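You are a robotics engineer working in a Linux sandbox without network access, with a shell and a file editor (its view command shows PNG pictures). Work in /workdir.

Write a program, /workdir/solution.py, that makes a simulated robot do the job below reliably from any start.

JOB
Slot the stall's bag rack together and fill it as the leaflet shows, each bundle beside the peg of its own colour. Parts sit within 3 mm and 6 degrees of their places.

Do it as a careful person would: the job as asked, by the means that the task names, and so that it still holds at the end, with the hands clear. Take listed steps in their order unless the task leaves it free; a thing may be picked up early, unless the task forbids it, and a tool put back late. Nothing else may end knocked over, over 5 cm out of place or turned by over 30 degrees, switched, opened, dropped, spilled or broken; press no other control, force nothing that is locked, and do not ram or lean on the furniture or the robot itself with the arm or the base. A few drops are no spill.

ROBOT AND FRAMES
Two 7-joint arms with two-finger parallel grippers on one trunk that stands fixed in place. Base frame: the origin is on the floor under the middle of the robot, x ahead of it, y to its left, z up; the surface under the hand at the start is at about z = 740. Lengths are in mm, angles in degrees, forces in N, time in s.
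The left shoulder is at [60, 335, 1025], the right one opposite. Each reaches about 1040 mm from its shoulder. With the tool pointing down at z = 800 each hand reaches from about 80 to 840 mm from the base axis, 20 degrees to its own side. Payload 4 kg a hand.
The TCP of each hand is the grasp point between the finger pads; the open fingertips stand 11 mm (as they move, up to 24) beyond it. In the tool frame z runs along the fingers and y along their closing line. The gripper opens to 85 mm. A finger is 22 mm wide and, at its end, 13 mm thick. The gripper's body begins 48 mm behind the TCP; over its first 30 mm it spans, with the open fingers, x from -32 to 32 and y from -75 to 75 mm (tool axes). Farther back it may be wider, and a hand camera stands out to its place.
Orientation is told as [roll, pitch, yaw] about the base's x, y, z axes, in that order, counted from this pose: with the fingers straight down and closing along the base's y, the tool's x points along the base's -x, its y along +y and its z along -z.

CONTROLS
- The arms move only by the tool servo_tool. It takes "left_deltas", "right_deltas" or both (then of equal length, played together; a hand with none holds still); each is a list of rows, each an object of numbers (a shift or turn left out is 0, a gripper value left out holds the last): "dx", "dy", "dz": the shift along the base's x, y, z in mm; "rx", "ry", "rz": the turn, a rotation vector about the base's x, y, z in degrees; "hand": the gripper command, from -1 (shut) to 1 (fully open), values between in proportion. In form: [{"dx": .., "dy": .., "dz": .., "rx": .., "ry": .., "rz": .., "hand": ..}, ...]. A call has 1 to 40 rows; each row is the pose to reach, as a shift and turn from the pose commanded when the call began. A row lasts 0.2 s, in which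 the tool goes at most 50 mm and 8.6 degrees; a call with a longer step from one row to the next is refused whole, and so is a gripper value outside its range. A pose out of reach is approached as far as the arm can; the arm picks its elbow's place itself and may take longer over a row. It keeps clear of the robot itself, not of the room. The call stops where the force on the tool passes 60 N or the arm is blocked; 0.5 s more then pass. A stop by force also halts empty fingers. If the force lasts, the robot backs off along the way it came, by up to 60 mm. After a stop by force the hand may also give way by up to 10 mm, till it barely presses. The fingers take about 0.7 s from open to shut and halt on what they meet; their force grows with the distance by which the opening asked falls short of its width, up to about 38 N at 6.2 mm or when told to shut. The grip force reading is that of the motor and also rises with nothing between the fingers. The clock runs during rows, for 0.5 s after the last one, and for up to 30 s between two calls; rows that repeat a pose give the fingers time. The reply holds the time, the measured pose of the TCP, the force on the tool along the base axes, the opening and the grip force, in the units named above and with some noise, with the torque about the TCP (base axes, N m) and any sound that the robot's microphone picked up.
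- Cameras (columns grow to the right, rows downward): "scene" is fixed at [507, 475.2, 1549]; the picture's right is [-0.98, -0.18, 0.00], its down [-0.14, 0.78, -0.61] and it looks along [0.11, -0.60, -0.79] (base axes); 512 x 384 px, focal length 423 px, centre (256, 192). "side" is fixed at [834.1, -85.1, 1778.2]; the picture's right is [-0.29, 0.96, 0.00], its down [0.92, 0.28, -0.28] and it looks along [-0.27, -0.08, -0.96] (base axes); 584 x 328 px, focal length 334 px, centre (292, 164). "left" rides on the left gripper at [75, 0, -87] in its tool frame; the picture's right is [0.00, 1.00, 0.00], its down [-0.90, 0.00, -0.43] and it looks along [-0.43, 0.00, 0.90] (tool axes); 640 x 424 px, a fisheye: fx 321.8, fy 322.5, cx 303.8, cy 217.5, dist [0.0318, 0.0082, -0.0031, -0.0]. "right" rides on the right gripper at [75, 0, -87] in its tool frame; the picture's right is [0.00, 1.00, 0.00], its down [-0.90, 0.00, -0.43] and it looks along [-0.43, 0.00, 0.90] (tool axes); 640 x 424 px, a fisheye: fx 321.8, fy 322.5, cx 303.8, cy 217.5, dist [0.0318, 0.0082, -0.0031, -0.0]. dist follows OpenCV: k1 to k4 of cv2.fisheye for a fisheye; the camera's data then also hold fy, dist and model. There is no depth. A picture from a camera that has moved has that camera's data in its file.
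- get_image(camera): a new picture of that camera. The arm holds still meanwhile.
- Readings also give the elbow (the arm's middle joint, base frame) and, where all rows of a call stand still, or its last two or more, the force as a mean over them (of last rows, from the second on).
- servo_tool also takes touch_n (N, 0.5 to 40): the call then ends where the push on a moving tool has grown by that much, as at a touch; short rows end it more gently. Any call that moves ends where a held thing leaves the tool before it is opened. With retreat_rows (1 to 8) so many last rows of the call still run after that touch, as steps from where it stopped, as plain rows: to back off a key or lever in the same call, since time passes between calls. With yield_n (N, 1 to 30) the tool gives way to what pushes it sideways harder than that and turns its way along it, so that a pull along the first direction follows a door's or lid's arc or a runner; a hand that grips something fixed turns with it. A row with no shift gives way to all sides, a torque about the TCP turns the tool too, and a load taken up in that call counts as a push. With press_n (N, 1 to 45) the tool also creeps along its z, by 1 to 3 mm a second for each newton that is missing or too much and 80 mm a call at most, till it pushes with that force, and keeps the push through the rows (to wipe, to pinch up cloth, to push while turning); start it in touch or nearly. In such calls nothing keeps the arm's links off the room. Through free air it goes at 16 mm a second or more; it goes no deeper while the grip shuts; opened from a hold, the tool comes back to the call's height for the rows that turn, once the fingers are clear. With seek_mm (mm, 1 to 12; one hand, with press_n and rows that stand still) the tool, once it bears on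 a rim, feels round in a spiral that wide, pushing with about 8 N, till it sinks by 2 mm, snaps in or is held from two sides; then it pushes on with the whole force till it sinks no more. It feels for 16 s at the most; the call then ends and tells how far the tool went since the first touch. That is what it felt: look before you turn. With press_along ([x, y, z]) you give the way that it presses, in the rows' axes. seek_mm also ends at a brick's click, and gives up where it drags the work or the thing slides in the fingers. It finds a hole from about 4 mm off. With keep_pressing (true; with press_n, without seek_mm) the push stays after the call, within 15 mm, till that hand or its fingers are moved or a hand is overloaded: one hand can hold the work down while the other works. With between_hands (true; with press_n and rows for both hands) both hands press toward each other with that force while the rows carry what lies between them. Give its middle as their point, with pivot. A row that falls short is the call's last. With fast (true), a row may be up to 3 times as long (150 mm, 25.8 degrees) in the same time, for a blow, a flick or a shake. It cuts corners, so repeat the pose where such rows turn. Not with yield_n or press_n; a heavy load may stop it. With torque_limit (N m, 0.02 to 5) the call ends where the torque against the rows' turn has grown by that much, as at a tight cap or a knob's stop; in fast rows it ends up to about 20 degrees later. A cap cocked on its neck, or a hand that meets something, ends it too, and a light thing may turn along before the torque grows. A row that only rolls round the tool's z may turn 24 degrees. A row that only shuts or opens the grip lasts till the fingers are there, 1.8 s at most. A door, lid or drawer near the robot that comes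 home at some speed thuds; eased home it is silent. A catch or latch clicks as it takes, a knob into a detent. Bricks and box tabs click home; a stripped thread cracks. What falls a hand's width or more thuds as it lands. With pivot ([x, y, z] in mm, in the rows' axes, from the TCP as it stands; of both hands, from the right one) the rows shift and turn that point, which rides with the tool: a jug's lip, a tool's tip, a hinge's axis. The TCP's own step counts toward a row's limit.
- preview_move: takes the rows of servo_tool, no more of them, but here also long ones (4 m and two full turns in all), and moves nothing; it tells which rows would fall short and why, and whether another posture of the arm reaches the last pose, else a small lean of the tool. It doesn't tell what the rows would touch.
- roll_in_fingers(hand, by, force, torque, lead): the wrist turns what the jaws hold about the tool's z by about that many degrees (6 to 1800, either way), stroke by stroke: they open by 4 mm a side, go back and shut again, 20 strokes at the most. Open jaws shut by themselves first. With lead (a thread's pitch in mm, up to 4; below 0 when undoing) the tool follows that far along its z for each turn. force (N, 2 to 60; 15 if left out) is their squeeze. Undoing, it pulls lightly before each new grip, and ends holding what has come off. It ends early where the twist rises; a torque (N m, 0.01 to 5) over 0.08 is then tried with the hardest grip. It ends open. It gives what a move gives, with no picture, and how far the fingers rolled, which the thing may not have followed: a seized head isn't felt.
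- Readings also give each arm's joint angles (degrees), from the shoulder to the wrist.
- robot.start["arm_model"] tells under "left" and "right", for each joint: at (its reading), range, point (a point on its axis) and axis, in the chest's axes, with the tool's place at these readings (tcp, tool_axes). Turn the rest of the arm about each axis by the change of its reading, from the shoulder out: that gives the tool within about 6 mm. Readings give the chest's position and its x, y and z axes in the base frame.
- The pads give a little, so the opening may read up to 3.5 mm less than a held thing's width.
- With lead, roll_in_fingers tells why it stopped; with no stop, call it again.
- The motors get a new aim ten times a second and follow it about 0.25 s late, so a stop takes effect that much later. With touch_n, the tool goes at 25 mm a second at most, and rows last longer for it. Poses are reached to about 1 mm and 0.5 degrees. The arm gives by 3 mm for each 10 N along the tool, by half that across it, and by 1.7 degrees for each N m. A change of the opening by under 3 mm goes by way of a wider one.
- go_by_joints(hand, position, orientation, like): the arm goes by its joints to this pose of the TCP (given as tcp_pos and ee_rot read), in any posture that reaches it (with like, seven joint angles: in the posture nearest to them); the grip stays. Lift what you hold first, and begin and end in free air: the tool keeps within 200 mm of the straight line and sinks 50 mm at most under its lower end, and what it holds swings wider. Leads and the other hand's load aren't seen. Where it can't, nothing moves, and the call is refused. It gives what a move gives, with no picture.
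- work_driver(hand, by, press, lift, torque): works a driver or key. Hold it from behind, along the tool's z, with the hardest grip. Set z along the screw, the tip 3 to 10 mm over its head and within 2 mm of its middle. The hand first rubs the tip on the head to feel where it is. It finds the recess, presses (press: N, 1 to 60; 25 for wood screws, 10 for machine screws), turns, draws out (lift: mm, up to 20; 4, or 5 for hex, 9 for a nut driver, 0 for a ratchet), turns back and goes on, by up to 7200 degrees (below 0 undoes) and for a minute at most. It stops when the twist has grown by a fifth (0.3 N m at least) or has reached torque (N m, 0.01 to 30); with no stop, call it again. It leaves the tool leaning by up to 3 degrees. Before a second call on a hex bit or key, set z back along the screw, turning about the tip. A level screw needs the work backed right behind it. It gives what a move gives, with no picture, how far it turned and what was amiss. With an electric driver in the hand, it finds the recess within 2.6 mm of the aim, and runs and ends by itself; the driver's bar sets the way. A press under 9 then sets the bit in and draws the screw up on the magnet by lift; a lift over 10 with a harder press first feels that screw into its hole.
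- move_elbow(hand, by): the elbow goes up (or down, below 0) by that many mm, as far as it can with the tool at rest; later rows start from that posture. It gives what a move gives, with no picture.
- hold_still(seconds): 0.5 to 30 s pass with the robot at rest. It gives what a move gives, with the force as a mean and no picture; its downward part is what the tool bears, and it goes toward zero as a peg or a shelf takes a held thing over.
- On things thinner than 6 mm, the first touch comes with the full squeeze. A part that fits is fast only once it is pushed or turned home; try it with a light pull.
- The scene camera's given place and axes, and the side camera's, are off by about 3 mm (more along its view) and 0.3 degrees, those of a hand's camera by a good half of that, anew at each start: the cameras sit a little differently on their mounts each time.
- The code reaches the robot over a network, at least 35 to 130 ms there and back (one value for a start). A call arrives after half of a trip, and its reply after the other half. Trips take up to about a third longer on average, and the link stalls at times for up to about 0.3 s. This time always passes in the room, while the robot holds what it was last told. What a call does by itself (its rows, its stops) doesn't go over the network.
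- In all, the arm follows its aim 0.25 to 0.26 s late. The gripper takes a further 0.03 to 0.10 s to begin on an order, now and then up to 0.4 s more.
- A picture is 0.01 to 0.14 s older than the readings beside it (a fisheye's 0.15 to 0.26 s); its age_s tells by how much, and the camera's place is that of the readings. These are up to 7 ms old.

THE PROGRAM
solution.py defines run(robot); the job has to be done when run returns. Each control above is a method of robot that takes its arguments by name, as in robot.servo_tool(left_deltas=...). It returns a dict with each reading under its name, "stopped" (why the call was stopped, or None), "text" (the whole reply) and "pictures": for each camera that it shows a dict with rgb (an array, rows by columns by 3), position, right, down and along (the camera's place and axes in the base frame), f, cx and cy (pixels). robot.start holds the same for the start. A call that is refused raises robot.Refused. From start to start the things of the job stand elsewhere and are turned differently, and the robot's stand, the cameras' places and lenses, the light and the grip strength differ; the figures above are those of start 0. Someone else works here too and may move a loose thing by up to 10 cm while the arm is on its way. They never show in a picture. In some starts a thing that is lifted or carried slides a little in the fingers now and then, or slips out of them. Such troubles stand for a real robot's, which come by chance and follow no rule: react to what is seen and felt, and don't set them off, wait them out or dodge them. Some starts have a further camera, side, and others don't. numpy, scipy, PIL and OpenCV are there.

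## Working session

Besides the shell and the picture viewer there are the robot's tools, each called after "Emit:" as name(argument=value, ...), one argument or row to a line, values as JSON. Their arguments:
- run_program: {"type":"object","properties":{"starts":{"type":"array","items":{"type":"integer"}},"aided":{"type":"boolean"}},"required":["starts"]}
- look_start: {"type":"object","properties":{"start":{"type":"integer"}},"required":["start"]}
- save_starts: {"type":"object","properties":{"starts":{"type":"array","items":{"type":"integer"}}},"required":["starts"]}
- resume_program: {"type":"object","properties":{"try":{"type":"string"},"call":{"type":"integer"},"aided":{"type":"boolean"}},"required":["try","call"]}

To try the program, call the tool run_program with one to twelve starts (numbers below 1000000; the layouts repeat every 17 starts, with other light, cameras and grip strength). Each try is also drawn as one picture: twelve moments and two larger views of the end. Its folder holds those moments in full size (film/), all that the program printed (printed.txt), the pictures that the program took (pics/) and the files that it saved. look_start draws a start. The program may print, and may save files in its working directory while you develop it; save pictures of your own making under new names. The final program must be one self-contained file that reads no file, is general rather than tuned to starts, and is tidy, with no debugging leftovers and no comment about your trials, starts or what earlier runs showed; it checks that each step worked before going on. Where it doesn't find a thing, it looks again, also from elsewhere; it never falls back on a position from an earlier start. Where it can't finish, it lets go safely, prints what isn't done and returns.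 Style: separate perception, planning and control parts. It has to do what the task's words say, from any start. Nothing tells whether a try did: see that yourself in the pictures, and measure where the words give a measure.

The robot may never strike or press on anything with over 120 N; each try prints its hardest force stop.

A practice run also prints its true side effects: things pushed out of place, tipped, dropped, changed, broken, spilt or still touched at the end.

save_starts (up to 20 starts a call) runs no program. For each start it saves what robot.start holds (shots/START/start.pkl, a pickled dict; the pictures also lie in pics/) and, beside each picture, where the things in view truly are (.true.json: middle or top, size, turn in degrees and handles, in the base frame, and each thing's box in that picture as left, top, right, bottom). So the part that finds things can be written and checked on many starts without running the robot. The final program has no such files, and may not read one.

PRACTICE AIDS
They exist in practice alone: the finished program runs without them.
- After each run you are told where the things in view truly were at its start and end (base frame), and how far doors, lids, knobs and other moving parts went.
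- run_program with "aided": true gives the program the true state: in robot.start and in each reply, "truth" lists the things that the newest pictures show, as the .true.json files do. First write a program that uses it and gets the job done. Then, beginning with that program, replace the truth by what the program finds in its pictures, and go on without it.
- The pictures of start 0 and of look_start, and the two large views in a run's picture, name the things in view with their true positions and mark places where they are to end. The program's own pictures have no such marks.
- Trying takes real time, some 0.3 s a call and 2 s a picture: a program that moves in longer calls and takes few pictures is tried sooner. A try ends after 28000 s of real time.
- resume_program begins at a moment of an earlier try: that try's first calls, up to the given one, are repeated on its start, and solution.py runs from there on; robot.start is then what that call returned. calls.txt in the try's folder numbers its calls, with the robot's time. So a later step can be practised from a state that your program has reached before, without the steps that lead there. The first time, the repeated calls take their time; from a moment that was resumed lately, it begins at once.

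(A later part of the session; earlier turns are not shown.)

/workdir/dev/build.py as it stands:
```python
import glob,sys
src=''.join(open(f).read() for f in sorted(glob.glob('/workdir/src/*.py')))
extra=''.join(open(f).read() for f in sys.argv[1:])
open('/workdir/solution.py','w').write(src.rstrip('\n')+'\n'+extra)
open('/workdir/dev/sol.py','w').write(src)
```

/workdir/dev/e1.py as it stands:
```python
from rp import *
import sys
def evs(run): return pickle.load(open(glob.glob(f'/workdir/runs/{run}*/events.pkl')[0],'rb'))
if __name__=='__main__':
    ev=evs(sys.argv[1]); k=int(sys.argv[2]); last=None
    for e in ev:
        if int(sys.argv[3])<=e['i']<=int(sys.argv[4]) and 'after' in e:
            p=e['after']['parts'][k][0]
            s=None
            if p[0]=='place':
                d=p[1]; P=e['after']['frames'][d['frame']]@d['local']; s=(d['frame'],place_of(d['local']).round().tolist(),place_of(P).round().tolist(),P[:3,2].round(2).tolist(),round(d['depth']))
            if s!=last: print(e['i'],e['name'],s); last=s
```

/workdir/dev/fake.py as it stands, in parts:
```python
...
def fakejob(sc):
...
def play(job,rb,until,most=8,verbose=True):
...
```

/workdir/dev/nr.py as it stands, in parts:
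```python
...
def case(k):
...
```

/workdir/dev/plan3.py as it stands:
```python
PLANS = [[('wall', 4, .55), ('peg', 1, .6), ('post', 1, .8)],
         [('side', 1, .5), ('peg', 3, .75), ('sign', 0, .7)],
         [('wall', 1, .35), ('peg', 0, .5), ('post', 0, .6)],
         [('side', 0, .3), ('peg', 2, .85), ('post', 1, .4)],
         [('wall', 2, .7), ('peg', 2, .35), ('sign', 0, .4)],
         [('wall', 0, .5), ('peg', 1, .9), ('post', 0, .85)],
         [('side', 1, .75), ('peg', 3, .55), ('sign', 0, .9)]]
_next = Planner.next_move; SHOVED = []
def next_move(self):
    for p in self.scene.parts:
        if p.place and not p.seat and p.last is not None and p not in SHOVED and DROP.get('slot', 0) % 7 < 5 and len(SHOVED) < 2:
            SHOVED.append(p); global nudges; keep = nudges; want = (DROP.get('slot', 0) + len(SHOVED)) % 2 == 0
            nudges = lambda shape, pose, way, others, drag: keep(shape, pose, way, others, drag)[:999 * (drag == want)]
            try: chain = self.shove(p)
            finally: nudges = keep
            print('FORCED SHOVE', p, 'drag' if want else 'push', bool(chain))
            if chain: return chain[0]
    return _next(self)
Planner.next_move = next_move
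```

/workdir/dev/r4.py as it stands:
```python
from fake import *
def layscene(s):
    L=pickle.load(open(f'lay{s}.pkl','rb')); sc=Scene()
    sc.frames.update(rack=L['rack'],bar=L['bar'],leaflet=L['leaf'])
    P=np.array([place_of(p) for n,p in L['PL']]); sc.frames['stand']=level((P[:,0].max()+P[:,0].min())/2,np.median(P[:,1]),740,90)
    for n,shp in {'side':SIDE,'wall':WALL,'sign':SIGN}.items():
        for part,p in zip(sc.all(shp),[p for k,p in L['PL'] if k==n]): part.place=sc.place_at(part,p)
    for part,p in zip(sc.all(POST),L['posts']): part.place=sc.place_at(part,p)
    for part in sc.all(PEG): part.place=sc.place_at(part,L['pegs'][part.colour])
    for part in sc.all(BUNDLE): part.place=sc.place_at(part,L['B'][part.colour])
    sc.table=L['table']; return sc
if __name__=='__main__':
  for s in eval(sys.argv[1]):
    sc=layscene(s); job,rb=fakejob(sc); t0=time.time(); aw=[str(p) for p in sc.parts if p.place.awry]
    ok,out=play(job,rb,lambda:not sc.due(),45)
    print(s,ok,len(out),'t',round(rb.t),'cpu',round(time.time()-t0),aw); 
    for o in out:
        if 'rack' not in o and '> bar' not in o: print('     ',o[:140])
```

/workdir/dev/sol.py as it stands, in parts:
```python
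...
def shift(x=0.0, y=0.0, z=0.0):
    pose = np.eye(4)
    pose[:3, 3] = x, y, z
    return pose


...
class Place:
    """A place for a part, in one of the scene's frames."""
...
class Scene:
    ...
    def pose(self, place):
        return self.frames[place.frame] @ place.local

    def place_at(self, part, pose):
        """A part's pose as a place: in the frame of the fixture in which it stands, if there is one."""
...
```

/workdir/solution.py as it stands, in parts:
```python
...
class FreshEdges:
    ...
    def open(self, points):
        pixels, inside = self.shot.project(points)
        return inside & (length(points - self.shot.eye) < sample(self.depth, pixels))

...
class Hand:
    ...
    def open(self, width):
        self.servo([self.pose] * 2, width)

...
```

```bash
cd /workdir; cat dev/fake.py; cat dev/nr.py; cat dev/nr4.py; sed -n 1,135p src/45_observe.py
```

```text
from r1 import *
from scipy.spatial.transform import Rotation as R
import builtins, traceback
class Fake:
    class Refused(Exception): pass
    def __init__(s):
        am=eval(open('arm_model0.txt').read()); s.arms={k:Arm(k,am[k],np.array([0,0,1025.])) for k in('left','right')}
        s.pose={k:a.parked() for k,a in s.arms.items()}; s.w={'left':85.,'right':85.}; s.t=0; s.grab={'left':0,'right':0}; s.spin={k:float(a.posture(s.pose[k])[2]) for k,a in s.arms.items()}
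        s.start=s.rep(); s.start['arm_model']=am; s.start['chest position']=[0,0,1025.]; s.minm=99
    def rep(s):
        r=dict(t=round(s.t,1),stopped=None,pictures={})
        for k,a in s.arms.items():
            p=s.pose[k]; r[k+'_tcp_pos']=place_of(p).tolist(); r[k+'_ee_rot']=R.from_matrix((p@DOWN)[:3,:3]).as_euler('xyz',degrees=True).tolist(); r[k+'_width']=s.w[k]; r[k+'_wrist_force']=[0,0,0]
            w,b,sp,f=a.posture(p); r[k+'_elbow']=(w-f).tolist(); r[k+'_joint angles']=[0,20,0,90,0,b,-a.sign*s.spin[k]]
        return r
    def servo_tool(s,left_deltas=None,right_deltas=None,**o):
        for k,rows in (('left',left_deltas),('right',right_deltas)):
            if not rows: continue
            assert 1<=len(rows)<=40; p0=s.pose[k]; last=p0; a=s.arms[k]
            for r in rows:
                p=turn([r.get('rx',0),r.get('ry',0),r.get('rz',0)])@p0; p[:3,3]=place_of(p0)+[r.get('dx',0),r.get('dy',0),r.get('dz',0)]
                assert distance(p,last)<=50.01 and turned_between(np.array([p,last]))[0]<=8.61,'long row'
                last=p; s.spin[k]+=wrap(float(a.posture(p)[2])-s.spin[k]); s.minm=min(s.minm,a.margin(p,strict=False),170-abs(s.spin[k]))
                if 'hand' in r: s.w[k]=max((r['hand']+1)*42.5,s.grab[k] if r['hand']<-.99 else 0)
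            s.pose[k]=last
        s.t+=0.5+0.2*len(left_deltas or right_deltas); return s.rep()
def _gbj(s,hand,position,orientation,like):
    p=np.eye(4); p[:3,:3]=R.from_euler('xyz',orientation,degrees=True).as_matrix(); p=p@DOWN; p[:3,3]=position; s.pose[hand]=p; s.spin[hand]=float(s.arms[hand].posture(p)[2]); builtins.print('      (by joints)'); return s.rep()
Fake.go_by_joints=_gbj
def fakejob(sc):
    rb=Fake(); job=Job(rb); job.scene=sc; job.observer=Observer(sc); job.planner=Planner(sc,[job.left.arm,job.right.arm]); ob=job.observer
    Hand.look=lambda self:None
    ob.confirm=lambda *a:True; ob.in_hand=lambda p,t,g,s:g; ob.register=lambda n,s,h:s
    ob.examine=lambda p,t,g,s: g@turn(X,180) if p.shape is BUNDLE and g[2,2]>0 else g
    def cp(part,place,shots,**k):
        part.place=place; part.seat=place if any(distance(sc.pose(s),sc.pose(place))<1 for s in seats_for(part)) else None; return True
    ob.check_place=cp
    def lower(hand,goal,target,option): return hand.glide(shift(z=option.drop)@goal)
    job.lower=lower
    job.sound=lambda hand,goal,g: hand.glide(goal)
    return job,rb
def play(job,rb,until,most=8,verbose=True):
    sol.print=lambda *a:None; out=[]; sc=job.scene; fails=0
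    for _ in range(most):
        if until(): return True,out
        def make(m):
            out.append(md(sc,m)); rb.grab[m.arm.side]=getattr(m,'width',0); Job.make(job,m)
        job.make=make; rb.minm=99
        try: job.step([])
        except Setback as e:
            out.append('  SETBACK '+str(e))
            if 'no way was' in str(e): break
        if rb.minm<0: out.append('  MARGIN %.0f'%rb.minm)
    return until(),out
if __name__=='__main__':
  for n in eval(sys.argv[1]):
    try: sc,arms=fallscene(n)
    except FileNotFoundError: continue
    for p in sc.parts:
        if not p.place: p.place=p.seat=Place('table',shift(2000,2000+200*sc.parts.index(p),800))
    aw=[p for p in sc.parts if p.place.awry]; job,rb=fakejob(sc); t0=time.time()
    ok,out=play(job,rb,lambda:all(p.seat or (p.place and not p.place.awry and p not in sc.due()) for p in aw))
    print(n,ok,'t',round(rb.t),'cpu',round(time.time()-t0)); print('\n'.join('    '+o[:150] for o in out))
import os
from r4 import *
from rp import Ev
from e1 import evs
CASES=[('016_start51',127,'side'),('016_start53',508,'wall'),('017_start57',412,'purple peg'),('017_start59',395,'purple peg'),('017_start60',338,'orange peg'),
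('017_start64',436,'purple peg'),('017_start66',362,'purple peg'),('017_start68',479,'purple peg'),('017_start68',479,'green peg'),('017_start68',523,'post'),('017_start68',1630,'post'),('017_start68',1674,'sign'),('017_start66',774,'purple bundle'),('017_start68',1840,'purple bundle')]
def case(k):
    f=f'keep/nr{k}.pkl'; run,i,name=CASES[k]
    if not os.path.exists(f):
        e=[e for e in evs(run) if e['i']<=i and 'after' in e][-1]; pickle.dump(dict(i=i,name='',after=e['after']),open(f,'wb'))
    sc=Ev(None,pickle.load(open(f,'rb')),run).scene('after')
    sc.table=layscene(int(run[9:])%17).table
    for p in sc.parts:
        if p.seat and p.seat.frame!='rack': p.seat=None
    ps=[p for p in sc.parts if str(p)==name and p.place and not p.seat and (p.last is not None or p.place.awry)]
    am=eval(open('arm_model0.txt').read())
    return sc,[Arm(s,am[s],np.array([0,0,1025.])) for s in('left','right')],ps[-1]
COL={'teal':(0,140,140),'wood':(220,180,100),'red':(220,30,30),'green':(30,180,30),'purple':(150,50,200),'orange':(255,140,0)}
def render(sc,focus,az=200,el=50,k=0.9,size=(400,300),extra=[],mark=None):
    R=(turn(Z,az)@turn(Y,-el))[:3,:3]; W,H=size; u,v=np.meshgrid((np.arange(W)-W/2)/k,(np.arange(H)-H/2)/k)
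    d=-R[:,0]; o=focus+2000*R[:,0]+u[...,None]*R[:,1]-v[...,None]*R[:,2]
    zb=(TABLE-o[...,2])/d[2]; im=np.full((H,W,3),190.)
    items=[(s.boxes.at(sc.frames[n]),(130,90,60)) for n,s in sc.FIXTURES.items() if n in sc.frames and n!='leaflet']+[(p.shape.boxes.at(sc.pose(p.place)),(255,255,0) if p is mark else COL[p.colour]) for p in sc.parts if p.place]+extra
    for bx,c in items:
        for P,h in zip(bx.poses,bx.halves):
            oo=(o-P[:3,3])@P[:3,:3]; dd=d@P[:3,:3]; dd=np.where(abs(dd)<1e-9,1e-9,dd)
            a,b=(-h-oo)/dd,(h-oo)/dd; lo=np.minimum(a,b); t=lo.max(-1); hit=(t<np.maximum(a,b).min(-1))&(t<zb)
            sh=.45+.55*abs(P[:3,:3].T@unit(np.array([.3,.5,.8])))[lo.argmax(-1)]
            im[hit]=np.array(c)*sh[hit][:,None]; zb=np.where(hit,t,zb)
    e=(abs(cv2.Laplacian(np.float32(zb),-1))>3); im[e]*=.5
    return np.uint8(im)
if __name__=='__main__':
    ims=[]
    for k in eval(sys.argv[1]):
        sc,arms,p=case(k); P=sc.pose(p.place); print(k,p,place_of(P).round(),P[:3,2].round(2),apply(inv(sc.frames['rack']),place_of(P)).round())
        im=render(sc,place_of(P),k=1.8 if p.shape is PEG else .9,el=70 if p.shape is PEG else 45,mark=p); cv2.putText(im,str(k),(5,20),0,.7,(255,0,0),2); ims.append(im)
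    save('../v/a.png',grid(ims,4))
from nr import *
from r1 import md
ims=[]
for k in eval(sys.argv[1]):
    sc,arms,p=case(k); pl=Planner(sc,arms); t0=time.time(); p.place=sc.place_at(p,sc.pose(p.place))
    sl=pl.slides(p); t1=time.time(); ch=pl.shove(p); P=sc.pose(p.place)
    print(k,len(sl),[(round(c),s.round().astype(int).tolist()[:2]) for c,s in sl[:4]],ch and (md(sc,ch[0]),ch[0].slide.round(),ch[0].drag,(P@ch[0].grasp)[:3,2].round(1)),'%.1f %.1f'%(t1-t0,time.time()-t1))
    if ch:
        m=ch[0]; D=shift(*m.slide-14*unit(m.slide)*(not m.drag))
        ims.append(render(sc,place_of(P),az=140 if k>8 else 200,k=1.4 if p.shape is PEG else .8,el=55,mark=p,extra=[(gripper_boxes(0).at(P@m.grasp).near(place_of(P@m.grasp),60),(90,90,255)),(p.shape.boxes.at(D@P),(255,120,255))]))
        p.place=sc.place_at(p,D@P); print('     then',[md(sc,m) for m in pl.to_stop(p) or []][:1])
if ims: save('../v/a.png',grid(ims,3))


class Observer:
    """Keeps the scene in step with what the pictures show."""

    def __init__(self, scene):
        self.scene = scene

    def refit(self, name, shots, spans=(6.0,), support=0.3):
        """Fit a fixture near its known pose; tells whether it is there."""
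        scene = self.scene
        model, blockers = scene.model(name), scene.boxes([name, *scene.fast(name)])
        if match := best_of([settle(model, scene.frames[name], shots, blockers, span) for span in spans], support, 40):
            scene.frames[name] = match.pose
        return match is not None

    def find_rack(self, shots):
        """Look for the base, and for the leaflet behind it; tells whether the base's place is known."""
        frames = self.scene.frames
        if not ('rack' in frames and self.refit('rack', shots, (6.0, 16.0), 0.6)) and (match := find_base(shots, WORKSPACE)):
            frames['rack'] = match.pose
        if 'rack' in frames and 'leaflet' not in frames and (match := find_leaflet(shots, frames['rack'])):
            frames['leaflet'] = match.pose
        return 'rack' in frames

    def tie(self, shots):
        """The shots with their cameras moved a little, so that they agree with all that is known of the table."""
        tied = []
        for shot in shots:
            model = assembly([(shape, inv(shot.pose) @ pose) for shape, pose in self.scene.things()])
            guess = sweep(model, shot.pose, [shot], (0, 0, 0, 0.6, 0.6, 0), (1, 1, 1, 0.2, 0.2, 1))
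            match = fit(model, guess, [shot], np.array([1, 1, 1, 0.2, 0.2, 0.2]), reaches=(3, 2, 1.5), prior=shot.pose)
            tied.append(shot.moved(shot.pose @ inv(match.pose)) if match.holds(0.4, 60) else shot)
        return tied

    def recheck(self, shots):
        """See which of the loose things are still in their places."""
        scene = self.scene
        for name in ('bar', 'stand'):
            if name in scene.frames and not self.refit(name, shots, (6.0, 16.0)):
                scene.forget(name)
        gone = [part for part in scene.parts if part.place and not part.seat and not self.confirm(part, shots)]
        for part in gone:
            scene.lose(part)

    def find_missing(self, shots):
        """Look for what has no place, standing as it would: the plates to the left of the rack, the bar to its right."""
        scene = self.scene
        x, y, _ = place_of(scene.middle())
        for part in scene.missing(BUNDLE):
            match = find_upright_bundle(part.colour, shots, WORKSPACE, scene.boxes())
            if match and (part.last is None or match.holds(0.6)):
                part.place = scene.place_at(part, match.pose)
        if 'bar' not in scene.frames and (match := find_bar(shots, (x - 280, x + 400, y - 560, y - 100), scene.boxes())):
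            scene.frames['bar'] = match.pose
        if 'bar' in scene.frames:
            self.find_posts(shots)
        self.find_plates(shots, (x - 280, x + 300, y + 100, y + 460))
        for part in scene.missing(PEG):
            if (match := self.locate_fallen(part, shots)) and match.holds(0.65, 40):
                part.place = scene.place_at(part, match.pose)

    def locate_fallen(self, part, shots):
        """The best match for a part in any pose, however poor; None if nothing speaks for one."""
        scene = self.scene
        if part.shape is PEG:
            return find_peg(part.colour, shots, WORKSPACE, scene.boxes(), scene.lookalikes(part), part.last is not None)
        underside = BASE, shift(z=-BASE_HEIGHT) @ scene.frames['rack']
        return find_in_any_pose(part.shape, part.colour, shots, assembly([*scene.things([part]), underside]))

    def find_fallen(self, part, shots, closer):
        """Look for a part in any pose, given closer shots of a likely spot; it may even have dropped into its seat."""
        scene = self.scene
        match = self.locate_fallen(part, shots + closer)
        if match and match.holds(0.58 if part.shape is PEG else 0.66, 40):
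            part.place = scene.place_at(part, match.pose)
            for seat in scene.open_seats(part) if part in scene.due() else ():
                if distance(scene.pose(seat), match.pose) < 6 and match.pose[2, 2] > 0.99:
                    self.check_place(part, seat, shots + closer)
        return match

    def find_posts(self, shots):
        scene = self.scene
        for place in scene.vacant([Place('bar', post_in_bar(np.eye(4), x), SOCKET_DEPTH) for x in BAR_POSTS]):
            for part in scene.missing(POST)[:1]:
                if settle(POST, scene.pose(place), shots, scene.boxes(), 4.0).holds(0.4 if part.last is None else 0.65):
                    part.place = place
                    self.refit('bar', shots)

    def find_plates(self, shots, area):
        scene, found = self.scene, []
        for shape in (SIDE, SIGN, WALL):
            stored = [scene.pose(part.place) for part in scene.plates() if part.place and not part.seat]
            yaws = yaw_of(stored[0]) + np.arange(-4.0, 5.0) if stored else np.arange(0, 180, 2.0)
            if parts := [part for part in scene.missing(shape) if part.last is None]:
                blockers = scene.boxes(['stand'])
                for part, match in zip(parts, find_stored_plates(shape, parts[0].colour, len(parts), shots, area,
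                                                                 blockers, yaws)):
                    part.place = Place('table', match.pose)
                    found.append(part)
        if found and 'stand' not in scene.frames:
            first = scene.pose(found[0].place)
            x, y, _ = apply(inv(first), [place_of(scene.pose(part.place)) for part in found]).T
            middle = apply(first, (np.median(x), (y.min() + y.max()) / 2, 0))
            scene.frames['stand'] = level(*middle[:2], TABLE, yaw_of(first))
            self.refit('stand', shots, (6.0, 24.0))
        for part in found:
            part.place = scene.place_at(part, scene.pose(part.place))

    def match_part(self, part, pose, shots, slack, span=5.0):
        """Fit a part that rests near a pose; span widens the search along its loose freedoms first."""
        blockers = self.scene.boxes([part])
        if part.shape is PEG:
            view = PegView(part.colour, place_of(pose), shots, blockers, self.scene.lookalikes(part))
            blob = view.fit(pose, np.r_[abs(pose[:3, :3]) @ slack[:3], slack[3:5]])
            outlines = [fit(PEG, guess, shots, slack, blockers, prior=pose) for guess in (pose, blob.pose)]
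            return (best_of(outlines, 0.55) or blob) if blob.holds(0.6, 20) else None
        spans = np.where(slack >= 2, span * np.array([1, 1, 1, 0.6, 0.6, 0.6]), 0.0)
        guess = sweep(part.shape, pose, shots, spans, np.maximum(spans / 6, 0.5), blockers)
        return best_of([fit(part.shape, guess, shots, slack, blockers, (3, 2, 1.5))], 0.4)

    def confirm(self, part, shots):
        """Refine the place of a part that should be at rest where it was last seen; tells whether it may be there."""
        scene = self.scene
        pose, guesses, span = scene.pose(part.place), [np.eye(4)], 5.0
        if part.place.awry:
            slack, span = np.array([2, 2, 2, 1, 1, 1]), 3.0
        elif part.shape is PEG:
            slack = np.array([4, 4, 0.5, 0, 0, 0]) if abs(pose[2, 2]) > 0.95 else np.array([0.7, 4, 4, 15, 1, 0])
        elif part.shape is POST:
            slack = np.array([3, 3, 0.5, 0.5, 0.5, 1.5])
        elif part.shape is BUNDLE:
            slack = np.array([4, 3, 0.5, 0.3, 0.3, 2])
        else:
            slack, foot = np.array([4, 3, 0.5, 1.5, 0.3, 2]), shift(z=8 - part.shape.size[2] / 2)
```

```bash
cd /workdir/dev; python3 build.py; cat > sm1.py <<'E'
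from nr import *
from fake import *
for k in eval(sys.argv[1]):
    sc,arms,p=case(k); p.place=sc.place_at(p,sc.pose(p.place)); job,rb=fakejob(sc); t0=time.time()
    for q in sc.parts:
        if not q.place: q.place=q.seat=Place('table',shift(2000,2000+200*sc.parts.index(q),800))
    try: ok,out=play(job,rb,lambda:p.seat or not p.place,most=4)
    except Exception: traceback.print_exc(); continue
    print(k,p,ok,'t',round(rb.t),'cpu',round(time.time()-t0)); print('\n'.join('    '+o[:150] for o in out))
E
OMP_NUM_THREADS=1 python3 sm1.py "[0,1,2,3,4,5]" > /tmp/a.txt 2>&1 & OMP_NUM_THREADS=1 python3 sm1.py "[6,7,8,9,10,11]" > /tmp/b.txt 2>&1; wait; cat /tmp/a.txt /tmp/b.txt
```

```text
0 side True t 14 cpu 3
    side right w68 c18 pad[76  0  0] z[ 0.  1. -0.] y[0. 0. 1.] lean 2 o84
1 wall True t 17 cpu 1
    wall left w0 c7 pad[-124  -10    7] z[-0.   0.8 -0.6] y[-1. -0.  0.]
      SETBACK the wall had to be slid along
2 purple peg True t 28 cpu 3
    purple peg right w8 c106 pad[ 0  0 -3] z[ 0. -0.  1.] y[-1. -0.  0.] lean 0 o28
      SETBACK the purple peg had to be laid down
3 purple peg True t 28 cpu 1
    purple peg right w8 c112 pad[-3 -4 -6] z[1. 0. 0.] y[ 0.  -0.1 -1. ] lean 0 o44
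      SETBACK the purple peg had to be laid down
4 orange peg True t 28 cpu 2
    orange peg right w8 c109 pad[-3 -2 -6] z[ 1.  0. -0.] y[-0.  -0.3 -1. ] lean 0 o44
      SETBACK the orange peg had to be laid down
5 purple peg False t 0 cpu 6
      SETBACK no way was found to bring the purple peg into the rack
6 purple peg True t 16 cpu 4
    purple peg right w0 c20 pad[-23   3   6] z[ 1.  -0.3  0. ] y[0.3 1.  0. ]
      SETBACK the purple peg had to be slid along
7 purple peg True t 78 cpu 53
    green peg right w8 c108 pad[ 0  6 -3] z[0. 0. 1.] y[-1. -0.  0.] lean 0 o28
      SETBACK the green peg had to be laid down
    green bundle right w34 c1 pad[ 1  0 32] z[-0.2  0.  -1. ] y[0. 1. 0.] lean 12 o54 -> table[ 740. -530.  792.]
    purple peg right w8 c112 pad[-3 -6  7] z[ 1. -0. -0.] y[0.  0.9 0.5] lean 0 o36
      SETBACK the purple peg had to be laid down
8 green peg True t 28 cpu 8
    green peg right w8 c108 pad[ 0  6 -3] z[0. 0. 1.] y[-1. -0.  0.] lean 0 o28
      SETBACK the green peg had to be laid down
9 post True t 17 cpu 3
    post right w0 c21 pad[  1 -20 -53] z[-0.  1.  0.] y[ 0. -0.  1.]
      SETBACK the post had to be slid along
10 post True t 14 cpu 3
    post right w0 c7 pad[-12  14  84] z[ 1. -0. -0.] y[ 0. -0.  1.]
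      SETBACK the post had to be slid along
11 sign False t 90 cpu 53
    post right w0 c7 pad[-12   7  84] z[ 1. -0. -0.] y[ 0. -0.  1.]
      SETBACK the post had to be slid along
    green peg right w8 c108 pad[ 0  6 -3] z[0. 0. 1.] y[ 1.  0. -0.] lean 0 o28
      SETBACK the green peg had to be laid down
    green bundle right w34 c1 pad[ 1  0 32] z[-0.2  0.  -1. ] y[0. 1. 0.] lean 12 o68 -> table[ 740. -530.  792.]
    purple peg right w8 c110 pad[-8 -2  1] z[ 1.   0.1 -0.2] y[-0.  -0.9 -0.5] lean 15 o36
      SETBACK the purple peg had to be laid down
```

```bash
cd /workdir; rm -rf /tmp/slots; cp -r src dev/src_bak4; python3 dev/build.py dev/wrap.py dev/drop.py dev/plan3.py; python3 -c "import ast;ast.parse(open('solution.py').read())"
```

```text
(no output)
```

Emit:
run_program(
  starts=[60,68,70,73,76,78,80],
  aided=true,
)

```text
start 60: the program ran to its end; ended at 1755 s after 723 calls; force stops 0; side effects: none; picture: runs/018_start60/film.png
truly, at the start (base frame, mm): rack base middle [559.0, -36.0, 751.0], turned -93.0 degrees; cross wall middle [460.0, 225.0, 778.0], turned -90.0 degrees; cross wall middle [500.0, 225.0, 778.0], turned -90.0 degrees; cross wall middle [540.0, 225.0, 778.0], turned -90.0 degrees; cross wall middle [580.0, 225.0, 778.0], turned -90.0 degrees; cross wall middle [620.0, 225.0, 778.0], turned -90.0 degrees; slotted side middle [660.0, 225.0, 780.0], turned -90.0 degrees; slotted side middle [700.0, 225.0, 780.0], turned -90.0 degrees; stall sign middle [742.0, 225.0, 781.0], turned -90.0 degrees; sign post middle [671.0, -220.0, 816.0], turned -90.0 degrees; sign post middle [723.0, -220.0, 816.0], turned -90.0 degrees; orange bag bundle middle [643.0, -368.0, 791.0], turned -58.0 degrees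; orange marker peg middle [515.0, -220.0, 763.0], turned -90.0 degrees; purple bag bundle middle [478.0, -372.0, 791.0], turned 93.0 degrees; purple marker peg middle [619.0, -220.0, 763.0], turned -90.0 degrees; green bag bundle middle [840.0, -336.0, 791.0], turned 84.0 degrees
truly, at the end (base frame, mm): rack base middle [559.0, -36.0, 751.0], turned -93.0 degrees; cross wall middle [450.0, -16.0, 794.0], turned 87.0 degrees; cross wall middle [642.0, -25.0, 794.0], turned -93.0 degrees; cross wall middle [595.0, -23.0, 794.0], turned -93.0 degrees; cross wall middle [546.0, -21.0, 794.0], turned -93.0 degrees; cross wall middle [498.0, -18.0, 794.0], turned -93.0 degrees; slotted side middle [542.0, -109.0, 782.0], turned 177.0 degrees; slotted side middle [551.0, 68.0, 782.0], turned 177.0 degrees; stall sign middle [742.0, 225.0, 781.0], turned -90.0 degrees; sign post middle [671.0, -220.0, 816.0], turned -90.0 degrees; sign post middle [723.0, -220.0, 816.0], turned -90.0 degrees; orange bag bundle middle [643.0, -368.0, 791.0], turned -58.0 degrees; orange marker peg middle [729.0, -325.0, 750.0], turned -89.0 degrees; purple bag bundle middle [478.0, -372.0, 791.0], turned 93.0 degrees; purple marker peg middle [517.0, -141.0, 765.0], turned -48.0 degrees; green bag bundle middle [840.0, -336.0, 791.0], turned 84.0 degrees
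PLAN 2 [('wall', 1, 0.35), ('peg', 0, 0.5), ('post', 0, 0.6)]
DROPPED wall row 10
LOST wall width 0.0 at [509. 129. 906.]
Setback: the wall slipped out
FOUND wall (array([479., 151., 779.]), array([0.  , 0.08, 1.  ]), 'stand', False, 63)
FORCED SHOVE wall push False
Setback: the wall is not where it was
FOUND wall (array([470., 136., 748.]), array([ 0.01, -0.99, -0.1 ]), 'table', True, 21)
DROPPED orange peg row 13
LOST orange peg width 0.0 at [ 482. -168.  885.]
Setback: the orange peg slipped out
FORCED SHOVE orange peg drag True
Setback: the orange peg had to be slid along
Setback: the orange peg had to be laid down
Setback: the orange peg had to be laid down
Setback: the orange peg had to be laid down
Setback: the orange peg had to be laid down
Setback: the orange peg had to be laid down
Setback: the orange peg had to be laid down
Setback: the orange peg had to be laid down
Setback: the orange peg had to be laid down
Not done; not in the rack: orange peg, post, post, sign, red bundle, green bundle, purple bundle, orange bundle.
real 2256 cpu 521 calls 724
rss 449

start 68: the program ran to its end; ended at 2131 s after 830 calls; force stops 0; side effects: none; picture: runs/018_start68/film.png
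truly, at the start (base frame, mm): rack base middle [581.0, -138.0, 751.0], turned -90.0 degrees; cross wall middle [460.0, 125.0, 778.0], turned -90.0 degrees; cross wall middle [500.0, 125.0, 778.0], turned -90.0 degrees; cross wall middle [540.0, 125.0, 778.0], turned -90.0 degrees; cross wall middle [580.0, 125.0, 778.0], turned -90.0 degrees; cross wall middle [620.0, 125.0, 778.0], turned -90.0 degrees; slotted side middle [660.0, 125.0, 780.0], turned -90.0 degrees; slotted side middle [700.0, 125.0, 780.0], turned -90.0 degrees; stall sign middle [742.0, 125.0, 781.0], turned -90.0 degrees; sign post middle [671.0, -320.0, 816.0], turned -90.0 degrees; sign post middle [723.0, -320.0, 816.0], turned -90.0 degrees; orange bag bundle middle [604.0, -501.0, 791.0], turned -93.0 degrees; orange marker peg middle [515.0, -320.0, 763.0], turned -90.0 degrees; purple bag bundle middle [460.0, -493.0, 791.0], turned -70.0 degrees; purple marker peg middle [619.0, -320.0, 763.0], turned -90.0 degrees; green bag bundle middle [764.0, -421.0, 791.0], turned -26.0 degrees
truly, at the end (base frame, mm): rack base middle [579.0, -136.0, 751.0], turned -89.0 degrees; cross wall middle [470.0, -123.0, 794.0], turned -89.0 degrees; cross wall middle [518.0, -122.0, 794.0], turned -89.0 degrees; cross wall middle [566.0, -122.0, 794.0], turned -89.0 degrees; cross wall middle [662.0, -120.0, 794.0], turned 91.0 degrees; cross wall middle [613.0, -121.0, 794.0], turned 91.0 degrees; slotted side middle [567.0, -210.0, 782.0], turned 1.0 degrees; slotted side middle [565.0, -33.0, 782.0], turned -179.0 degrees; stall sign middle [742.0, 125.0, 781.0], turned -90.0 degrees; sign post middle [671.0, -320.0, 816.0], turned -90.0 degrees; sign post middle [723.0, -320.0, 816.0],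 turned -90.0 degrees; orange bag bundle middle [604.0, -501.0, 791.0], turned -93.0 degrees; orange marker peg middle [496.0, -244.0, 765.0], turned 61.0 degrees; purple bag bundle middle [460.0, -493.0, 791.0], turned -70.0 degrees; purple marker peg middle [544.0, -244.0, 765.0], turned -44.0 degrees; green bag bundle middle [764.0, -421.0, 791.0], turned -26.0 degrees
PLAN 4 [('wall', 2, 0.7), ('peg', 2, 0.35), ('sign', 0, 0.4)]
DROPPED wall row 8
LOST wall width 0.0 at [ 568. -101.  934.]
Setback: the wall slipped out
FOUND wall (array([527., -59., 808.]), array([-0.42,  0.91,  0.  ]), 'table', True, 54)
FORCED SHOVE wall push True
Setback: the wall had to be slid along
FOUND wall (array([489., -72., 804.]), array([ 0.37, -0.93, -0.05]), 'table', True, 54)
Setback: the wall could not be lifted
FOUND wall (array([488., 124., 765.]), array([-0.  ,  1.  ,  0.01]), 'table', True, 0)
FORCED SHOVE wall drag True
Setback: the wall had to be slid along
FOUND wall (array([488., 116., 765.]), array([-0., -1.,  0.]), 'table', True, 0)
DROPPED red peg row 11
LOST red peg width 0.1 at [ 593. -291.  916.]
Setback: the red peg slipped out
Setback: the red peg had to be laid down
Setback: the red peg had to be laid down
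Setback: the red peg had to be laid down
Setback: the red peg had to be laid down
Setback: the red peg had to be laid down
Setback: the red peg had to be laid down
Setback: the red peg had to be laid down
Setback: the red peg had to be laid down
Not done; not in the rack: red peg, post, post, sign, red bundle, green bundle, purple bundle, orange bundle.
real 2565 cpu 581 calls 831
rss 447

start 70: the program ran to its end; ended at 1827 s after 785 calls; force stops 0; side effects: none; picture: runs/018_start70/film.png
truly, at the start (base frame, mm): rack base middle [477.0, -128.0, 751.0], turned -90.0 degrees; cross wall middle [360.0, 125.0, 778.0], turned -90.0 degrees; cross wall middle [400.0, 125.0, 778.0], turned -90.0 degrees; cross wall middle [440.0, 125.0, 778.0], turned -90.0 degrees; cross wall middle [480.0, 125.0, 778.0], turned -90.0 degrees; cross wall middle [520.0, 125.0, 778.0], turned -90.0 degrees; slotted side middle [560.0, 125.0, 780.0], turned -90.0 degrees; slotted side middle [600.0, 125.0, 780.0], turned -90.0 degrees; stall sign middle [642.0, 125.0, 781.0], turned -90.0 degrees; sign post middle [571.0, -320.0, 816.0], turned -90.0 degrees; sign post middle [623.0, -320.0, 816.0], turned -90.0 degrees; orange bag bundle middle [551.0, -462.0, 791.0], turned -90.0 degrees; orange marker peg middle [443.0, -427.0, 757.0], turned -77.0 degrees; purple bag bundle middle [377.0, -504.0, 791.0], turned 86.0 degrees; purple marker peg middle [519.0, -320.0, 763.0], turned -90.0 degrees; green bag bundle middle [665.0, -452.0, 791.0], turned 126.0 degrees
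truly, at the end (base frame, mm): rack base middle [476.0, -130.0, 751.0], turned -90.0 degrees; cross wall middle [415.0, -115.0, 794.0], turned -90.0 degrees; cross wall middle [367.0, -115.0, 794.0], turned -90.0 degrees; cross wall middle [559.0, -115.0, 794.0], turned 90.0 degrees; cross wall middle [463.0, -115.0, 794.0], turned -90.0 degrees; cross wall middle [511.0, -115.0, 794.0], turned 90.0 degrees; slotted side middle [463.0, -204.0, 782.0], turned 0.0 degrees; slotted side middle [463.0, -26.0, 782.0], turned 180.0 degrees; stall sign middle [594.0, -115.0, 885.0], turned 90.0 degrees; sign post middle [595.0, -55.0, 818.0], turned -90.0 degrees; sign post middle [595.0, -175.0, 818.0], turned 90.0 degrees; orange bag bundle middle [393.0, -112.0, 813.0], turned 90.0 degrees; orange marker peg middle [391.0, -236.0, 765.0], turned 120.0 degrees; purple bag bundle middle [442.0, -115.0, 813.0], turned -90.0 degrees; purple marker peg middle [438.0, -237.0, 765.0], turned 45.0 degrees; green bag bundle middle [488.0, -114.0, 813.0], turned -90.0 degrees
PLAN 6 [('side', 1, 0.75), ('peg', 3, 0.55), ('sign', 0, 0.9)]
DROPPED side row 15
LOST side width 0.3 at [487. -28. 922.]
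Setback: the side slipped out
FOUND side (array([472., -56., 765.]), array([ 0., -1.,  0.]), 'table', True, 0)
LOST wall width 0.3 at [358. 104. 841.]
Setback: the wall slipped out
FOUND wall (array([360., 120., 778.]), array([-0.,  0.,  1.]), 'stand', False, 15)
DROPPED orange peg row 9
LOST orange peg width 0.0 at [ 409. -306.  854.]
Setback: the orange peg slipped out
OFF orange peg [ 3.2 -3.7 -0.6 -0.1  0.1  0. ]
DROPPED sign row 4
LOST sign width 0.1 at [597. -92. 995.]
Setback: the sign slipped out
FOUND sign (array([638., -72., 757.]), array([-0.04, -0.95,  0.32]), 'table', True, 70)
Setback: no clear way for the right hand
LOST orange bundle width 0.2 at [ 551. -462.  998.]
Setback: the orange bundle slipped out
Done: the rack is built and filled.
real 2309 cpu 409 calls 786
rss 448

start 73: the program ran to its end; ended at 1854 s after 761 calls; force stops 0; side effects: none; picture: runs/018_start73/film.png
truly, at the start (base frame, mm): rack base middle [425.0, 19.0, 751.0], turned -90.0 degrees; cross wall middle [310.0, 275.0, 778.0], turned -90.0 degrees; cross wall middle [350.0, 275.0, 778.0], turned -90.0 degrees; cross wall middle [390.0, 275.0, 778.0], turned -90.0 degrees; cross wall middle [430.0, 275.0, 778.0], turned -90.0 degrees; cross wall middle [470.0, 275.0, 778.0], turned -90.0 degrees; slotted side middle [510.0, 275.0, 780.0], turned -90.0 degrees; slotted side middle [550.0, 275.0, 780.0], turned -90.0 degrees; stall sign middle [592.0, 275.0, 781.0], turned -90.0 degrees; sign post middle [521.0, -170.0, 816.0], turned -90.0 degrees; sign post middle [573.0, -170.0, 816.0], turned -90.0 degrees; orange bag bundle middle [477.0, -344.0, 791.0], turned -72.0 degrees; orange marker peg middle [380.0, -139.0, 757.0], turned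 114.0 degrees; purple bag bundle middle [300.0, -316.0, 791.0], turned -79.0 degrees; purple marker peg middle [469.0, -170.0, 763.0], turned -90.0 degrees; green bag bundle middle [644.0, -294.0, 791.0], turned -40.0 degrees
truly, at the end (base frame, mm): rack base middle [425.0, 19.0, 751.0], turned -90.0 degrees; cross wall middle [316.0, 34.0, 794.0], turned 90.0 degrees; cross wall middle [364.0, 34.0, 794.0], turned -90.0 degrees; cross wall middle [412.0, 33.0, 794.0], turned -90.0 degrees; cross wall middle [460.0, 33.0, 794.0], turned 90.0 degrees; cross wall middle [508.0, 33.0, 794.0], turned -90.0 degrees; slotted side middle [412.0, -55.0, 782.0], turned 0.0 degrees; slotted side middle [412.0, 122.0, 782.0], turned 180.0 degrees; stall sign middle [592.0, 275.0, 781.0], turned -90.0 degrees; sign post middle [521.0, -170.0, 816.0], turned -90.0 degrees; sign post middle [573.0, -170.0, 816.0], turned -90.0 degrees; orange bag bundle middle [477.0, -344.0, 791.0], turned -72.0 degrees; orange marker peg middle [339.0, -87.0, 765.0], turned -2.0 degrees; purple bag bundle middle [300.0, -316.0, 791.0], turned -79.0 degrees; purple marker peg middle [410.0, -122.0, 750.0], turned 1.0 degrees; green bag bundle middle [644.0, -294.0, 791.0], turned -40.0 degrees
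PLAN 0 [('wall', 4, 0.55), ('peg', 1, 0.6), ('post', 1, 0.8)]
DROPPED wall row 6
LOST wall width 0.1 at [314.  64. 913.]
Setback: the wall slipped out
FOUND wall (array([316., 167., 812.]), array([ 0.23, -0.01,  0.97]), 'table', True, 56)
FORCED SHOVE wall push True
Setback: the wall had to be slid along
FOUND wall (array([315., 192., 806.]), array([-0.22,  0.01,  0.98]), 'table', True, 62)
LOST red peg width 0.0 at [ 441. -142.  886.]
Setback: the red peg slipped out
FORCED SHOVE red peg drag True
Setback: the red peg had to be slid along
DROPPED purple peg row 1
LOST purple peg width 0.0 at [ 410. -114.  901.]
Setback: the purple peg slipped out
Setback: the purple peg had to be slid along
Setback: the purple peg had to be slid along
Setback: the fingers met something on their way to the red peg
Setback: the fingers met something on their way to the red peg
Setback: the fingers met something on their way to the red peg
Setback: the fingers met something on their way to the red peg
Setback: the fingers met something on their way to the red peg
Setback: the fingers met something on their way to the red peg
Not done; not in the rack: red peg, purple peg, post, post, sign, red bundle, green bundle, purple bundle, orange bundle.
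real 2252 cpu 402 calls 762
rss 446

start 76: the program ran to its end; ended at 1885 s after 816 calls; force stops 0; side effects: none; picture: runs/018_start76/film.png
truly, at the start (base frame, mm): rack base middle [481.0, -88.0, 751.0], turned -90.0 degrees; cross wall middle [360.0, 175.0, 778.0], turned -90.0 degrees; cross wall middle [400.0, 175.0, 778.0], turned -90.0 degrees; cross wall middle [440.0, 175.0, 778.0], turned -90.0 degrees; cross wall middle [480.0, 175.0, 778.0], turned -90.0 degrees; cross wall middle [520.0, 175.0, 778.0], turned -90.0 degrees; slotted side middle [560.0, 175.0, 780.0], turned -90.0 degrees; slotted side middle [600.0, 175.0, 780.0], turned -90.0 degrees; stall sign middle [642.0, 175.0, 781.0], turned -90.0 degrees; sign post middle [571.0, -270.0, 816.0], turned -90.0 degrees; sign post middle [623.0, -270.0, 816.0], turned -90.0 degrees; orange bag bundle middle [532.0, -402.0, 791.0], turned -90.0 degrees; orange marker peg middle [409.0, -238.0, 757.0], turned -102.0 degrees; purple bag bundle middle [360.0, -452.0, 791.0], turned 92.0 degrees; purple marker peg middle [519.0, -270.0, 763.0], turned -90.0 degrees; green bag bundle middle [615.0, -403.0, 791.0], turned -64.0 degrees
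truly, at the end (base frame, mm): rack base middle [481.0, -88.0, 751.0], turned -90.0 degrees; cross wall middle [516.0, -73.0, 794.0], turned 90.0 degrees; cross wall middle [564.0, -72.0, 794.0], turned 90.0 degrees; cross wall middle [372.0, -74.0, 794.0], turned -90.0 degrees; cross wall middle [420.0, -73.0, 794.0], turned -90.0 degrees; cross wall middle [468.0, -73.0, 794.0], turned -90.0 degrees; slotted side middle [468.0, -162.0, 782.0], turned 0.0 degrees; slotted side middle [468.0, 15.0, 782.0], turned -180.0 degrees; stall sign middle [600.0, -72.0, 885.0], turned -90.0 degrees; sign post middle [600.0, -13.0, 818.0], turned -90.0 degrees; sign post middle [600.0, -133.0, 818.0], turned 90.0 degrees; orange bag bundle middle [398.0, -75.0, 813.0], turned 89.0 degrees; orange marker peg middle [396.0, -196.0, 765.0], turned 79.0 degrees; purple bag bundle middle [442.0, -72.0, 813.0], turned -90.0 degrees; purple marker peg middle [444.0, -195.0, 765.0], turned 45.0 degrees; green bag bundle middle [492.0, -73.0, 813.0], turned 89.0 degrees
PLAN 1 [('side', 1, 0.5), ('peg', 3, 0.75), ('sign', 0, 0.7)]
DROPPED side row 10
LOST side width 0.0 at [522.  53. 922.]
Setback: the side slipped out
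FOUND side (array([583., 151., 765.]), array([ 0.  ,  1.  , -0.01]), 'table', True, 0)
FOUND wall (array([477., 175., 778.]), array([-0.  , -0.11,  0.99]), 'stand', False, 17)
FORCED SHOVE side drag True
Setback: the side had to be slid along
FOUND side (array([587., 140., 766.]), array([-0.01, -1.  ,  0.01]), 'table', True, 55)
DROPPED red peg row 10
LOST red peg width 0.0 at [ 541. -198.  856.]
Setback: the red peg slipped out
FORCED SHOVE red peg push True
Setback: the red peg had to be slid along
Setback: the red peg had to be laid down
DROPPED sign row 10
LOST sign width 0.4 at [602. -30. 992.]
Setback: the sign slipped out
FOUND sign (array([610.,  35., 798.]), array([-0.  ,  0.11,  0.99]), 'table', True, 70)
Done: the rack is built and filled.
real 2411 cpu 422 calls 817
rss 448

start 78: the program ran to its end; ended at 2500 s after 1127 calls; force stops 0; side effects: none; picture: runs/018_start78/film.png
truly, at the start (base frame, mm): rack base middle [537.0, 14.0, 751.0], turned -91.0 degrees; cross wall middle [410.0, 275.0, 778.0], turned -90.0 degrees; cross wall middle [450.0, 275.0, 778.0], turned -90.0 degrees; cross wall middle [490.0, 275.0, 778.0], turned -90.0 degrees; cross wall middle [530.0, 275.0, 778.0], turned -90.0 degrees; cross wall middle [570.0, 275.0, 778.0], turned -90.0 degrees; slotted side middle [610.0, 275.0, 780.0], turned -90.0 degrees; slotted side middle [650.0, 275.0, 780.0], turned -90.0 degrees; stall sign middle [692.0, 275.0, 781.0], turned -90.0 degrees; sign post middle [621.0, -170.0, 816.0], turned -90.0 degrees; sign post middle [673.0, -170.0, 816.0], turned -90.0 degrees; orange bag bundle middle [571.0, -347.0, 791.0], turned -76.0 degrees; orange marker peg middle [465.0, -170.0, 763.0], turned -90.0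 degrees; purple bag bundle middle [422.0, -334.0, 791.0], turned 104.0 degrees; purple marker peg middle [550.0, -130.0, 749.0], turned -177.0 degrees; green bag bundle middle [700.0, -333.0, 791.0], turned -58.0 degrees
truly, at the end (base frame, mm): rack base middle [535.0, 14.0, 751.0], turned -91.0 degrees; cross wall middle [618.0, 28.0, 794.0], turned 89.0 degrees; cross wall middle [570.0, 28.0, 794.0], turned -91.0 degrees; cross wall middle [522.0, 29.0, 794.0], turned 89.0 degrees; cross wall middle [426.0, 29.0, 794.0], turned 89.0 degrees; cross wall middle [474.0, 29.0, 794.0], turned 89.0 degrees; slotted side middle [523.0, 117.0, 782.0], turned -1.0 degrees; slotted side middle [521.0, -60.0, 782.0], turned 179.0 degrees; stall sign middle [692.0, 275.0, 781.0], turned -90.0 degrees; sign post middle [621.0, -170.0, 816.0], turned -90.0 degrees; sign post middle [673.0, -170.0, 816.0], turned -90.0 degrees; orange bag bundle middle [571.0, -348.0, 791.0], turned -76.0 degrees; orange marker peg middle [449.0, -92.0, 765.0], turned 179.0 degrees; purple bag bundle middle [422.0, -334.0, 791.0], turned 104.0 degrees; purple marker peg middle [496.0, -93.0, 765.0], turned 97.0 degrees; green bag bundle middle [721.0, -399.0, 791.0], turned 0.0 degrees
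PLAN 3 [('side', 0, 0.3), ('peg', 2, 0.85), ('post', 1, 0.4)]
DROPPED side row 6
LOST side width 0.0 at [582. 118. 919.]
Setback: the side slipped out
FOUND side (array([608., 158., 765.]), array([0.  , 1.  , 0.01]), 'table', True, 51)
FORCED SHOVE side drag False
DROPPED red peg row 24
LOST red peg width 0.0 at [593. -96. 879.]
Setback: the red peg slipped out
FORCED SHOVE red peg push True
Setback: the red peg had to be slid along
Setback: the red peg had to be laid down
Setback: the red peg had to be laid down
Setback: the red peg had to be laid down
Setback: the red peg had to be laid down
Setback: the red peg had to be laid down
Setback: the red peg had to be laid down
Setback: the red peg had to be laid down
Setback: the red peg had to be laid down
Setback: the red peg had to be laid down
Setback: the red peg had to be laid down
Setback: no way was found to bring the red peg into the rack
Setback: no way was found to bring the red peg into the rack
Setback: no way was found to bring the red peg into the rack
Setback: no way was found to bring the red peg into the rack
Setback: no way was found to bring the red peg into the rack
Not done; not in the rack: red peg, post, post, sign, red bundle, green bundle, purple bundle, orange bundle.
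real 2930 cpu 498 calls 1128
rss 447

start 80: the program ran to its end; ended at 3147 s after 1407 calls; force stops 0; side effects: none; picture: runs/018_start80/film.png
truly, at the start (base frame, mm): rack base middle [427.0, -83.0, 751.0], turned -88.0 degrees; cross wall middle [310.0, 175.0, 778.0], turned -90.0 degrees; cross wall middle [350.0, 175.0, 778.0], turned -90.0 degrees; cross wall middle [390.0, 175.0, 778.0], turned -90.0 degrees; cross wall middle [430.0, 175.0, 778.0], turned -90.0 degrees; cross wall middle [470.0, 175.0, 778.0], turned -90.0 degrees; slotted side middle [510.0, 175.0, 780.0], turned -90.0 degrees; slotted side middle [550.0, 175.0, 780.0], turned -90.0 degrees; stall sign middle [592.0, 175.0, 781.0], turned -90.0 degrees; sign post middle [521.0, -270.0, 816.0], turned -90.0 degrees; sign post middle [573.0, -270.0, 816.0], turned -90.0 degrees; orange bag bundle middle [481.0, -439.0, 791.0], turned -73.0 degrees; orange marker peg middle [365.0, -270.0, 763.0], turned -90.0 degrees; purple bag bundle middle [333.0, -451.0, 791.0], turned 83.0 degrees; purple marker peg middle [459.0, -232.0, 749.0], turned 4.0 degrees; green bag bundle middle [665.0, -367.0, 791.0], turned 13.0 degrees
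truly, at the end (base frame, mm): rack base middle [427.0, -83.0, 751.0], turned -88.0 degrees; cross wall middle [319.0, -72.0, 794.0], turned -88.0 degrees; cross wall middle [366.0, -71.0, 794.0], turned -88.0 degrees; cross wall middle [510.0, -66.0, 794.0], turned -88.0 degrees; cross wall middle [462.0, -68.0, 794.0], turned 92.0 degrees; cross wall middle [415.0, -69.0, 794.0], turned -88.0 degrees; slotted side middle [417.0, -157.0, 782.0], turned 2.0 degrees; slotted side middle [411.0, 20.0, 782.0], turned -178.0 degrees; stall sign middle [447.0, 375.0, 775.0], turned 180.0 degrees; sign post middle [548.0, -188.0, 770.0], turned -176.0 degrees; sign post middle [546.0, -65.0, 778.0], turned -89.0 degrees; orange bag bundle middle [481.0, -439.0, 791.0], turned -73.0 degrees; orange marker peg middle [346.0, -193.0, 765.0], turned 137.0 degrees; purple bag bundle middle [333.0, -451.0, 791.0], turned 83.0 degrees; purple marker peg middle [394.0, -191.0, 765.0], turned -137.0 degrees; green bag bundle middle [665.0, -367.0, 791.0], turned 13.0 degrees
PLAN 5 [('wall', 0, 0.5), ('peg', 1, 0.9), ('post', 0, 0.85)]
LOST red peg width 0.0 at [ 475. -173.  837.]
Setback: the red peg slipped out
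LOST red peg width 0.0 at [ 494. -222.  934.]
Setback: the red peg slipped out
DROPPED wall row 6
LOST wall width 0.3 at [483. -35. 930.]
Setback: the wall slipped out
FOUND wall None
Setback: the wall could not be lifted
FOUND wall (array([464., 103., 815.]), array([-0.39, -0.03,  0.92]), 'table', True, 70)
DROPPED green peg row 7
LOST green peg width 0.0 at [ 442. -195.  856.]
Setback: the green peg slipped out
Setback: the green peg had to be laid down
Setback: no clear way for the right hand
Setback: no clear way for the right hand
Setback: no clear way for the right hand
DROPPED post row 11
LOST post width 0.0 at [544.  -6. 940.]
Setback: the post slipped out
FOUND post (array([549., -67., 770.]), array([-1., -0.,  0.]), 'table', True, 0)
Setback: the post had to be slid along
FOUND post (array([541.,  47., 769.]), array([-0.97, -0.03,  0.22]), 'table', True, 16)
LOST post width 0.1 at [533.  79. 834.]
Setback: the post slipped out
FOUND post (array([547.,  59., 767.]), array([ 0.08,  0.98, -0.19]), 'table', True, 17)
Setback: the sign does not go in
Setback: the sign does not go in
Setback: the sign does not go in
Setback: the sign is not where it was put
FOUND sign (array([554., 174., 782.]), array([-0.  , -0.07,  1.  ]), 'stand', False, 15)
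Setback: the sign does not go in
Not done; not in the rack: sign, red bundle, green bundle, purple bundle, orange bundle.
CRASH    return _follow(self, legs, opening, mm, degrees, **options)
  File "solution.py", line 2246, in follow
    return all(self.servo(piece, opening, **options) for piece in parts)
  File "solution.py", line 2246, in <genexpr>
    return all(self.servo(piece, opening, **options) for piece in parts)
               ~~~~~~~~~~^^^^^^^^^^^^^^^^^^^^^^^^^^^
  File "solution.py", line 2832, in servo
    return _servo(self, poses, opening, **options)
  File "solution.py", line 2210, in servo
    self.readings = self.other.readings = self.robot.servo_tool(**{f'{self.side}_deltas': rows}, **options)
                                          ~~~~~~~~~~~~~~~~~~~~~^^^^^^^^^^^^^^^^^^^^^^^^^^^^^^^^^^^^^^^^^^^^
  File "solution.py", line 2771, in call
    if len(s.log) > CAP[0]: CAP[0] += 40; raise RuntimeError('STOP')
                                          ^^^^^^^^^^^^^^^^^^^^^^^^^^
RuntimeError: STOP

real 3792 cpu 780 calls 1408
rss 457
```

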